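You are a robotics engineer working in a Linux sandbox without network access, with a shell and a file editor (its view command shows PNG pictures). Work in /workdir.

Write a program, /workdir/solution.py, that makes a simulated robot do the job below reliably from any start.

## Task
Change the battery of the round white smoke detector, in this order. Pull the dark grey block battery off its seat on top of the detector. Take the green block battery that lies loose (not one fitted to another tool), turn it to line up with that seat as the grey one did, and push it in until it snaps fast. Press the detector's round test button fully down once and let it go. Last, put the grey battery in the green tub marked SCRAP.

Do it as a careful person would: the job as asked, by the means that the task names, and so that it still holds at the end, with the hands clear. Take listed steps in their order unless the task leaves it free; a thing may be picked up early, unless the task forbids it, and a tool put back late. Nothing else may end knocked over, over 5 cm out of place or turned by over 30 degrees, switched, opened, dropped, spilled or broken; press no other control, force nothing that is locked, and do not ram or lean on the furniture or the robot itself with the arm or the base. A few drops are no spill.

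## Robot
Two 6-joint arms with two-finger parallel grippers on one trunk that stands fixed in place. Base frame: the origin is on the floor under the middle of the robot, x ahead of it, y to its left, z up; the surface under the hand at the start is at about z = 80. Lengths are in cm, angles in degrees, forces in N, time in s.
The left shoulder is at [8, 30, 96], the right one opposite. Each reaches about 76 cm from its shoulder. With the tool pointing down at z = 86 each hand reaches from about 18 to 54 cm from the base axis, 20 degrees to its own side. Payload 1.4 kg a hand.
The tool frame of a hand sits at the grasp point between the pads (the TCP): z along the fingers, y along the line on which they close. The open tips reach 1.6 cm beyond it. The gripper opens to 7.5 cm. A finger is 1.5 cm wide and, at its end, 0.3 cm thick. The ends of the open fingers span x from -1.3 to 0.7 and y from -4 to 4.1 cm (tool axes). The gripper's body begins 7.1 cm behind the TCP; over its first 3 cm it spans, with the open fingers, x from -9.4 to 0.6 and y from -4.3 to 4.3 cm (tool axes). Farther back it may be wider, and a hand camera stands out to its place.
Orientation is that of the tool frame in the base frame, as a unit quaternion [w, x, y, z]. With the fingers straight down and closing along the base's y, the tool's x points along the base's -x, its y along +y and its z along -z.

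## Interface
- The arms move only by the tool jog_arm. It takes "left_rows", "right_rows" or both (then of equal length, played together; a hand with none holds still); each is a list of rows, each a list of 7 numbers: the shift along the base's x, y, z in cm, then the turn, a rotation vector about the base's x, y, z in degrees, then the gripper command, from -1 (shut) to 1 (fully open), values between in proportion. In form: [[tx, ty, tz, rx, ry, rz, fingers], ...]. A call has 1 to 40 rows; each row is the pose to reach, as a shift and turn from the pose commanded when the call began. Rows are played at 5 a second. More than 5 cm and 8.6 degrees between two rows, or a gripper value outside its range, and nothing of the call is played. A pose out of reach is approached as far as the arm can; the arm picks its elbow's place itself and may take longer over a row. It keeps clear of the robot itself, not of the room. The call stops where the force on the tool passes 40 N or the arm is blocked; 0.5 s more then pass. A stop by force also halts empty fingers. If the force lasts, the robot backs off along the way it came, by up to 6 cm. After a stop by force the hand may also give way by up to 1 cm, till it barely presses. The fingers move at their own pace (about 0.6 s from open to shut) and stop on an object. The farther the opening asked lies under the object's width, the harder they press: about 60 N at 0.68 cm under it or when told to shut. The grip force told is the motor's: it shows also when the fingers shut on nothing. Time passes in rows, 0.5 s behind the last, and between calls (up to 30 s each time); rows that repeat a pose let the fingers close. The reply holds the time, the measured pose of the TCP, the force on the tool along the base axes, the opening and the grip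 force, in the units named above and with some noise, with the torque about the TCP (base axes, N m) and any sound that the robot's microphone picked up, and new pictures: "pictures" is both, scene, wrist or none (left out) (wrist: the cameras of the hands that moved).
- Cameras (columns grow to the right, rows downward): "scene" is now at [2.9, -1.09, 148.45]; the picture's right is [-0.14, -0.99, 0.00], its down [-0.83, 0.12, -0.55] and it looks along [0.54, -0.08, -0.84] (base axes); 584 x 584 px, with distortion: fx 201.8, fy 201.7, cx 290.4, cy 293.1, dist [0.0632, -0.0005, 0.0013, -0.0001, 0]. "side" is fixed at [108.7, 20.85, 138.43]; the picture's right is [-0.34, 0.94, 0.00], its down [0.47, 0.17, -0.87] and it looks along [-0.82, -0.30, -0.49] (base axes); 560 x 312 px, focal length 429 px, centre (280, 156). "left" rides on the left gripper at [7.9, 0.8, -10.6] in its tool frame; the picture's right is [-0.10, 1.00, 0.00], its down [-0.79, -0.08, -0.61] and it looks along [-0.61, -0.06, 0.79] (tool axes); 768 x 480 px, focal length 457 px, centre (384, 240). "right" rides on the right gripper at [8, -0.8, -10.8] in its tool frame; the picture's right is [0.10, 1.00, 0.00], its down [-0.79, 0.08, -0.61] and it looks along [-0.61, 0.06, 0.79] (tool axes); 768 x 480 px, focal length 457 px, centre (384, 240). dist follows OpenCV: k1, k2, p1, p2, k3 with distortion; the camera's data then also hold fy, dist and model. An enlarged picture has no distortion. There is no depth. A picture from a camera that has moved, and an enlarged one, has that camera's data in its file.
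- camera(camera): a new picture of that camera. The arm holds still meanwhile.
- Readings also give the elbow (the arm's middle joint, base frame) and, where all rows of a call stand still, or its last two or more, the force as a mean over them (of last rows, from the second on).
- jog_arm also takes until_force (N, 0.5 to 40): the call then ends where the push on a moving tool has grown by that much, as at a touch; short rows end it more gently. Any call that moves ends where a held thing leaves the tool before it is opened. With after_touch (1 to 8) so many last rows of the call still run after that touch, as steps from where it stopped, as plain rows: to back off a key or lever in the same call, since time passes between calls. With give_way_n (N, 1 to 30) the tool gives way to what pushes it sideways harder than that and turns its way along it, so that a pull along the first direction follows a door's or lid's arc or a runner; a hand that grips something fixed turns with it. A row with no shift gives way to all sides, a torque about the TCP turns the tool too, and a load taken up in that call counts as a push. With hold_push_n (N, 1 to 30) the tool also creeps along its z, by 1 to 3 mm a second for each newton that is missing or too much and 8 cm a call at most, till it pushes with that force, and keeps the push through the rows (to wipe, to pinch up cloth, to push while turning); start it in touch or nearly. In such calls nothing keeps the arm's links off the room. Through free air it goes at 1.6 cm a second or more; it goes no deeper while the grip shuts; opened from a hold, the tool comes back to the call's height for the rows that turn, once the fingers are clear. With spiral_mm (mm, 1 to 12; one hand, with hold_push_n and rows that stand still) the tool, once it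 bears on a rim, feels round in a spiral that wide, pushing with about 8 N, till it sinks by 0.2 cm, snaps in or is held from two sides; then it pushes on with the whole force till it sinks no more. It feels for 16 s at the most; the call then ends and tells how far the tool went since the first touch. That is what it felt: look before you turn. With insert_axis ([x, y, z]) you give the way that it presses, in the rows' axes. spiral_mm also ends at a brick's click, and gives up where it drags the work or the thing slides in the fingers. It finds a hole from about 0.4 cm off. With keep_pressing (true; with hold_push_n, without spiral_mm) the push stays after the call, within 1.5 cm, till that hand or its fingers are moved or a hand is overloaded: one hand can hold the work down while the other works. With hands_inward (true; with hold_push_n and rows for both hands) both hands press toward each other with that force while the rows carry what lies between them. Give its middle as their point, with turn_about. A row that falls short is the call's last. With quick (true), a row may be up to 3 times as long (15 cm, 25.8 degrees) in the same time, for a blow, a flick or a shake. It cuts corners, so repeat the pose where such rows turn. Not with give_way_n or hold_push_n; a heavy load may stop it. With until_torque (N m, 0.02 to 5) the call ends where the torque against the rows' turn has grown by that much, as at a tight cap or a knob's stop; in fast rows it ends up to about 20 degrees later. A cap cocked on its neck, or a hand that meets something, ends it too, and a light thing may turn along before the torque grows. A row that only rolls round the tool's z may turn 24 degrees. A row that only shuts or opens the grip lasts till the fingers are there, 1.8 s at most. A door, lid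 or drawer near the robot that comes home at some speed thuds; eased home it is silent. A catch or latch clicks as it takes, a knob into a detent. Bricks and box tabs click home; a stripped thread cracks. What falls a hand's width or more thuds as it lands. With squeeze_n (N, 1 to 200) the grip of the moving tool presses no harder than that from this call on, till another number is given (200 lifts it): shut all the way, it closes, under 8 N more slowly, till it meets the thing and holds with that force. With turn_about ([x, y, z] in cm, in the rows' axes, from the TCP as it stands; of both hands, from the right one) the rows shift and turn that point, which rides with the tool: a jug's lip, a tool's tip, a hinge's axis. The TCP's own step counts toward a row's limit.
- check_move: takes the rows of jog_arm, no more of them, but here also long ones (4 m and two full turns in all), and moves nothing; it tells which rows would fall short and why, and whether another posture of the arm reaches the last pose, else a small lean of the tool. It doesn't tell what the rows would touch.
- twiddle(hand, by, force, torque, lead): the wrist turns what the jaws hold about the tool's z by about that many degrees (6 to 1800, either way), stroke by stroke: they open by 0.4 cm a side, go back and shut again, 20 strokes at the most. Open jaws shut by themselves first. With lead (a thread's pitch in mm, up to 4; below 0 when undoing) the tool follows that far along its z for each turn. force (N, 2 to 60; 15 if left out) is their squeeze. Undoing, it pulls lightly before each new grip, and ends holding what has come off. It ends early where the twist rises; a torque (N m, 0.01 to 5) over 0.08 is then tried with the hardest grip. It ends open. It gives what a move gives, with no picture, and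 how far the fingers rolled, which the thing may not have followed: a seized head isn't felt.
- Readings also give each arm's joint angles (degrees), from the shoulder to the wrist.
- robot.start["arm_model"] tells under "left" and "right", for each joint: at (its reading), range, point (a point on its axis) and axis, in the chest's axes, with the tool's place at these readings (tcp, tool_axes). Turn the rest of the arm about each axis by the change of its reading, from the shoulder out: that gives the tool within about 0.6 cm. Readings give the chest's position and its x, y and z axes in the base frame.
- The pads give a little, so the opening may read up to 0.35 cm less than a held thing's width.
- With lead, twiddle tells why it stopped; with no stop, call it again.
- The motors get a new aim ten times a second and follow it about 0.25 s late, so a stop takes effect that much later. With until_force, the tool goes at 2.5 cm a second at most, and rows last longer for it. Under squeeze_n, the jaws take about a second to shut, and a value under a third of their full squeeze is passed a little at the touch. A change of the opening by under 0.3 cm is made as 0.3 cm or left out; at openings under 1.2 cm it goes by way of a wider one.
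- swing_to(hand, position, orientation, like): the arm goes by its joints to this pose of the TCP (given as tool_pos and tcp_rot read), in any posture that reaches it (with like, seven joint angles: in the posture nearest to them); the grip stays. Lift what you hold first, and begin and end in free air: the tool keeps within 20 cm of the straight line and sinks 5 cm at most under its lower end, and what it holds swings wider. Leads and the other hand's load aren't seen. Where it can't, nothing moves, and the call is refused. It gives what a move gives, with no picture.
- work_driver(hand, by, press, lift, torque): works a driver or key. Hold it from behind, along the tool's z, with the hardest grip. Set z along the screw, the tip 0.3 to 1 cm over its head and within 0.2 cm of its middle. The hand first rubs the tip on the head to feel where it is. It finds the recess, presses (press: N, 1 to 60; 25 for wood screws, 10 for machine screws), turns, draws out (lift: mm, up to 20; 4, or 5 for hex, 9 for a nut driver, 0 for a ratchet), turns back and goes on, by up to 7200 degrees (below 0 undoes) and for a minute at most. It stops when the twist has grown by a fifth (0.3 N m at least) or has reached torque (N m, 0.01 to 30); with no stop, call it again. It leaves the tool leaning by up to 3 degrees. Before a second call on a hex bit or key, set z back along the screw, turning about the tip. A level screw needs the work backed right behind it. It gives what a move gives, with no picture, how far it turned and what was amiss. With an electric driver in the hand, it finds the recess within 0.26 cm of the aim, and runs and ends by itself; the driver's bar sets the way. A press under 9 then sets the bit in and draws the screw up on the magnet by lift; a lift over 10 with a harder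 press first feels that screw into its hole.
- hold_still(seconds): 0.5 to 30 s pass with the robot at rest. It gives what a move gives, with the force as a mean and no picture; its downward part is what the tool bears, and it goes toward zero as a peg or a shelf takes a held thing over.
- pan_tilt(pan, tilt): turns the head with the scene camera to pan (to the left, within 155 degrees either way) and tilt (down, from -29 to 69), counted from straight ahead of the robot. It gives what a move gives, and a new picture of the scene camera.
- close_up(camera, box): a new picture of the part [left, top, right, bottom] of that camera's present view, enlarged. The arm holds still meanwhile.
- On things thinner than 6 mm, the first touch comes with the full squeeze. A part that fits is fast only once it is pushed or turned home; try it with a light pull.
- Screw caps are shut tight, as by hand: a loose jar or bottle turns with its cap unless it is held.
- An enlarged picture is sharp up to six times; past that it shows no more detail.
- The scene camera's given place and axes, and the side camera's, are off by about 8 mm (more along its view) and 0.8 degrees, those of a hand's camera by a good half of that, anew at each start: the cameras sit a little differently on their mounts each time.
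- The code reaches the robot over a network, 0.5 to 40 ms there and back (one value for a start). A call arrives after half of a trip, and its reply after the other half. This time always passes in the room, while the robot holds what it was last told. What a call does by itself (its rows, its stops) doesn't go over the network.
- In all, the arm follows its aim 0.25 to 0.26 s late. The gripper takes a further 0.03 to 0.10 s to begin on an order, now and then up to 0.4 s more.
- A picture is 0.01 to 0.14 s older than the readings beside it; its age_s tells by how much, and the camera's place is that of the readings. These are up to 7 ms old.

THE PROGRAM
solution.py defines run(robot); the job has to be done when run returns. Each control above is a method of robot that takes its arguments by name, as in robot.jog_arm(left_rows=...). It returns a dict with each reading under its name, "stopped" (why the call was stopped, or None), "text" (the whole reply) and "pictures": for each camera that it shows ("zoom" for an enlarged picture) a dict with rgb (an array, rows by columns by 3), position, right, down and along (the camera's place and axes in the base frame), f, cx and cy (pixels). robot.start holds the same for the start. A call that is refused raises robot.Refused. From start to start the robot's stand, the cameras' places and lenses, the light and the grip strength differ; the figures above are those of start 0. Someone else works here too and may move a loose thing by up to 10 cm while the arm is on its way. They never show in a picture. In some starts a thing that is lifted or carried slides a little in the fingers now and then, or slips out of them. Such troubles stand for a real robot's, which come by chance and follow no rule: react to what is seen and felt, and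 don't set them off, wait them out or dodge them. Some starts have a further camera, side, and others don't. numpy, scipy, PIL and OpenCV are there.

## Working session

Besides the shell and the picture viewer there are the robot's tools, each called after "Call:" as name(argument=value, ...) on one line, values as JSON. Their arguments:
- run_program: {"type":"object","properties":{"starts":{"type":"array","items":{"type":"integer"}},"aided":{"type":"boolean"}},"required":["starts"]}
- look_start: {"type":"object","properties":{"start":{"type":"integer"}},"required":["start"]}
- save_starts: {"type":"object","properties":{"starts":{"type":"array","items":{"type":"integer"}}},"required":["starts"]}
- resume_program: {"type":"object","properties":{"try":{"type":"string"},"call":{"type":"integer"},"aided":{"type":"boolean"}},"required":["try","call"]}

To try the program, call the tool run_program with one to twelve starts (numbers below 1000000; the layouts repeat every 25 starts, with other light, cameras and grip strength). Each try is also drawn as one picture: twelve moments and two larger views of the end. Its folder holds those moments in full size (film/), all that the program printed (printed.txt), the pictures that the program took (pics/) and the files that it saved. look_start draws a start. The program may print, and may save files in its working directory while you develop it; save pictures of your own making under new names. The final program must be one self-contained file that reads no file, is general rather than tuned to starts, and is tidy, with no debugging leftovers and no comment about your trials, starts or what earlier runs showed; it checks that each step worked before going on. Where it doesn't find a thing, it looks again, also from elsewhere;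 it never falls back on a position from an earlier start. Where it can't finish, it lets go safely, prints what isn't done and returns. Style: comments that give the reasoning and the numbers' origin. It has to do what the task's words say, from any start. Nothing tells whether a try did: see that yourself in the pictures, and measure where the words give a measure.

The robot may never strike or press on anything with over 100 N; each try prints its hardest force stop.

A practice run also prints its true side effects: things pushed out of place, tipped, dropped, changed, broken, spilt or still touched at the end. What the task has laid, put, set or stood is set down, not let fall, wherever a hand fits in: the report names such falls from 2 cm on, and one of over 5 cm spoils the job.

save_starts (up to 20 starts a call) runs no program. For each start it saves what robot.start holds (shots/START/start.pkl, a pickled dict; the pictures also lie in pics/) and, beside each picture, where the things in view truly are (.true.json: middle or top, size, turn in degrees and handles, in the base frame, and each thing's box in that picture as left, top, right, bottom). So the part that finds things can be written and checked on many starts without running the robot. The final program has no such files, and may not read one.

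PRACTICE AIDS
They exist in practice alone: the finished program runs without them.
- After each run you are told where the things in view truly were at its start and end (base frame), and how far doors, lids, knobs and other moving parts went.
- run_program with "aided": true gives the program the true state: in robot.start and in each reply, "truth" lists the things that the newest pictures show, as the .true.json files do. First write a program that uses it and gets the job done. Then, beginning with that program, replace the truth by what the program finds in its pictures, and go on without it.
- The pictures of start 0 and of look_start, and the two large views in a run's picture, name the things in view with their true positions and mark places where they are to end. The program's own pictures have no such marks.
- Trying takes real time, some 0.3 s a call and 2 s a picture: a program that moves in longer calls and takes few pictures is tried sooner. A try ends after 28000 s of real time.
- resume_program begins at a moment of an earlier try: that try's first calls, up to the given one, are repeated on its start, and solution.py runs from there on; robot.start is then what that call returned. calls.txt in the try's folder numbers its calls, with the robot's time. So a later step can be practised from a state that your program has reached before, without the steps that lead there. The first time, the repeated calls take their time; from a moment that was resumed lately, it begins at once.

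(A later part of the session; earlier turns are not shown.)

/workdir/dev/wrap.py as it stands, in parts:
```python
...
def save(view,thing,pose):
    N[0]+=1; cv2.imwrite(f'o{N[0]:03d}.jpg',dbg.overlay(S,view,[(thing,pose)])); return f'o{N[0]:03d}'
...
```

View /workdir/runs/074_start1009/film.png

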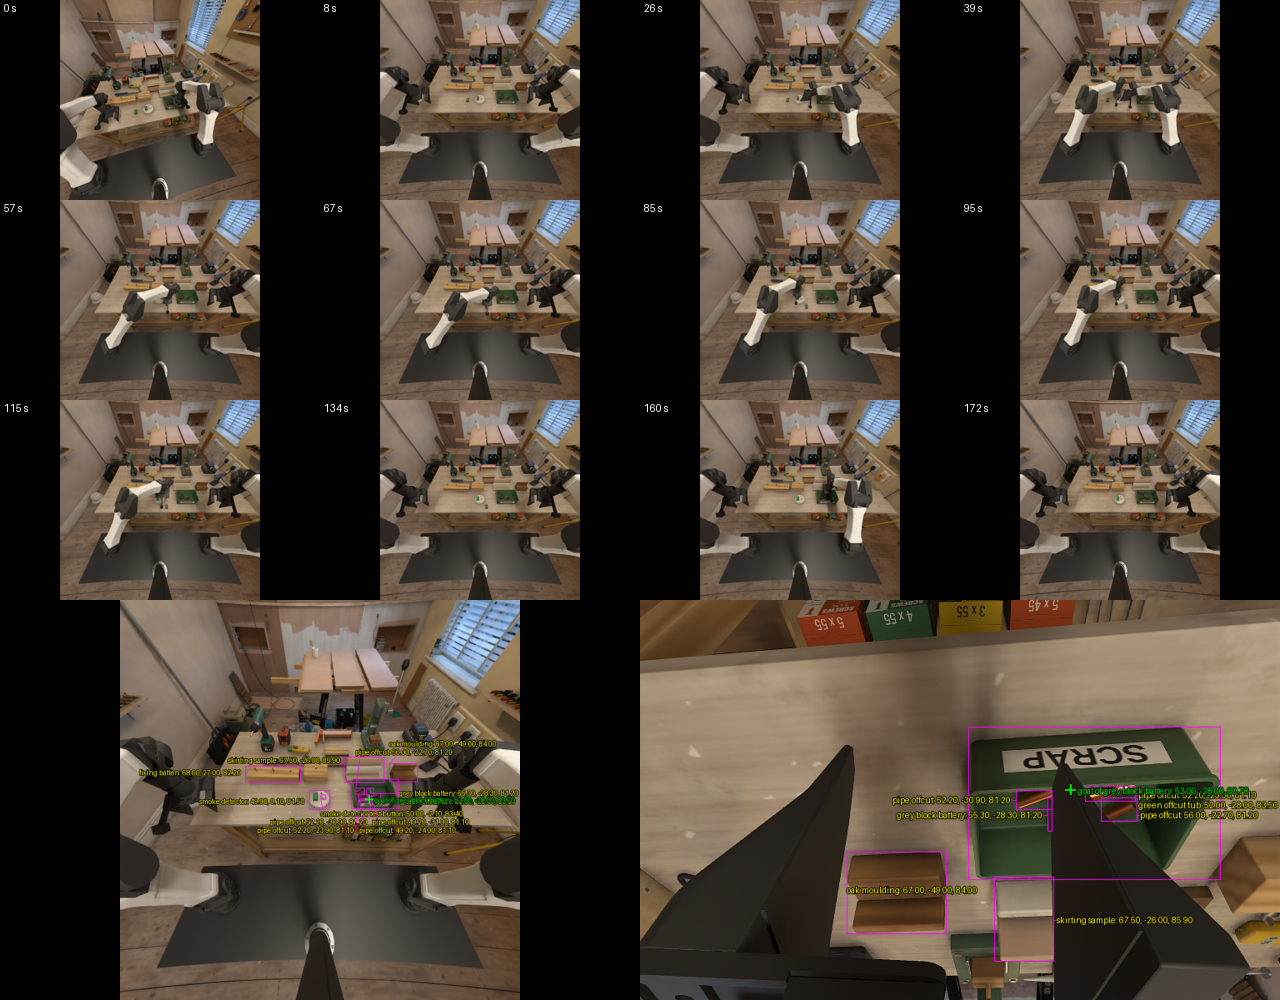

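```bash
cd /workdir; ls runs/074_start1009 runs/074_start1009/film; ls runs/074_start1009/pics | tail -40; cat runs/074_start1009/calls.txt | tr '\n' ';' | cut -c1-3000
```

```text
runs/074_start1009:
calls.txt
film
film.png
pics
printed.txt
solution.py

runs/074_start1009/film:
00_0s.png
01_8s.png
02_26s.png
03_39s.png
04_57s.png
05_67s.png
06_85s.png
07_95s.png
08_115s.png
09_134s.png
10_160s.png
11_172s.png
014_right.json
014_right.png
018_right.json
018_right.png
027_left.json
027_left.png
029_left.json
029_left.png
063_left.json
063_left.png
065_left.json
065_left.png
071_zoom.json
071_zoom.png
072_zoom.json
072_zoom.png
081_zoom.json
081_zoom.png
082_zoom.json
082_zoom.png
090_zoom.json
090_zoom.png
091_zoom.json
091_zoom.png
099_left.json
099_left.png
100_left.json
100_left.png
104_left.json
104_left.png
117_right.json
117_right.png
122_right.json
122_right.png
124_right.json
124_right.png
130_right.json
130_right.png
148_right.json
148_right.png
1 1.6 s pan_tilt;2 2.5 s jog_arm;3 4.5 s jog_arm;4 5.7 s jog_arm;5 7.6 s jog_arm;6 7.6 s close_up;7 8.6 s close_up;8 10.1 s close_up;9 10.3 s close_up;10 12.9 s close_up;11 17.0 s jog_arm;12 17.1 s camera;13 20.5 s jog_arm;14 21.9 s jog_arm;15 21.9 s camera;16 24.0 s jog_arm;17 25.2 s jog_arm;18 25.9 s jog_arm;19 26.8 s jog_arm;20 29.2 s jog_arm;21 32.9 s jog_arm;22 33.0 s camera;23 35.8 s jog_arm;24 35.9 s camera;25 37.6 s jog_arm;26 39.2 s jog_arm;27 40.5 s jog_arm;28 41.7 s jog_arm;29 42.7 s jog_arm;30 45.4 s jog_arm;31 46.8 s jog_arm;32 48.0 s jog_arm;33 51.5 s jog_arm;34 52.6 s jog_arm;35 53.8 s jog_arm;36 55.3 s jog_arm;37 56.7 s jog_arm;38 58.2 s jog_arm;39 59.4 s jog_arm;40 60.2 s jog_arm;41 61.0 s jog_arm;42 61.7 s jog_arm;43 62.5 s jog_arm;44 63.3 s jog_arm;45 64.2 s jog_arm;46 65.8 s jog_arm;47 67.4 s jog_arm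;48 69.6 s jog_arm;49 72.9 s jog_arm;50 74.1 s jog_arm;51 74.1 s camera;52 75.7 s jog_arm;53 75.7 s camera;54 77.1 s jog_arm;55 78.6 s jog_arm;56 80.2 s jog_arm;57 82.5 s jog_arm;58 82.6 s close_up;59 82.8 s close_up;60 84.6 s jog_arm;61 85.5 s jog_arm;62 86.7 s jog_arm;63 87.7 s jog_arm;64 88.8 s jog_arm;65 89.8 s jog_arm;66 89.8 s close_up;67 90.0 s close_up;68 91.8 s jog_arm;69 93.0 s jog_arm;70 93.9 s jog_arm;71 95.1 s jog_arm;72 96.0 s jog_arm;73 97.2 s jog_arm;74 97.2 s close_up;75 97.4 s close_up;76 100.8 s jog_arm;77 103.5 s jog_arm;78 104.5 s jog_arm;79 106.1 s jog_arm;80 107.6 s jog_arm;81 107.7 s camera;82 108.4 s camera;83 111.2 s jog_arm;84 114.9 s jog_arm;85 114.9 s camera;86 117.0 s jog_arm;87 118.2 s jog_arm;88 119.1 s jog_arm;89 120.7 s jog_arm;90 122.7 s jog_arm;91 124.8 s jog_arm;92 126.2 s jog_arm;93 127.7 s jog_arm;94 133.5 s jog_arm;95 137.1 s jog_arm;96 137.1 s camera;97 138.9 s jog_arm;98 140.3 s jog_arm;99 141.5 s jog_arm;100 141.5 s camera;101 143.0 s jog_arm;102 143.1 s camera;103 144.6 s jog_arm;104 146.3 s jog_arm;105 148.7 s jog_arm;106 151.4 s jog_arm;107 151.5 s camera;108 153.5 s jog_arm;109 155.7 s jog_arm;110 156.8 s jog_arm;111 157.6 s jog_arm;112 158.3 s jog_arm;113 159.1 s jog_arm;114 159.8 s jog_arm;115 160.6 s jog_arm;116 161.3 s jog_arm;117 162.1 s jog_arm;118 163.0 s jog_arm;119 164.6 s jog_arm;120 166.1 s jog_arm;121 167.5 s jog_arm;122 169.0 s jog_arm;123 169.1 s camera;124 172.3 s jog_arm;
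```

```bash
cd /workdir; python3 -c "
from PIL import Image
import glob
ims=[]
for d in sorted(glob.glob('runs/074_start*')):
    im=Image.open(sorted(glob.glob(d+'/film/*.png'))[-1]).convert('RGB')
    w,h=im.size
    ims.append(im.crop((int(w*.36),int(h*.40),int(w*.76),int(h*.60))).resize((480,240),Image.LANCZOS))
S=Image.new('RGB',(480*3,240*4))
for i,im in enumerate(ims): S.paste(im,(480*(i%3),240*(i//3)))
S.save('/tmp/ends.png')
a=Image.open('runs/074_start1009/pics/104_left.png').convert('RGB'); b=Image.open('runs/074_start1009/pics/099_left.png').convert('RGB')
S=Image.new('RGB',(768*2,480)); S.paste(b,(0,0)); S.paste(a,(768,0)); S.save('/tmp/g1009.png')
"
```

```text
(no output)
```

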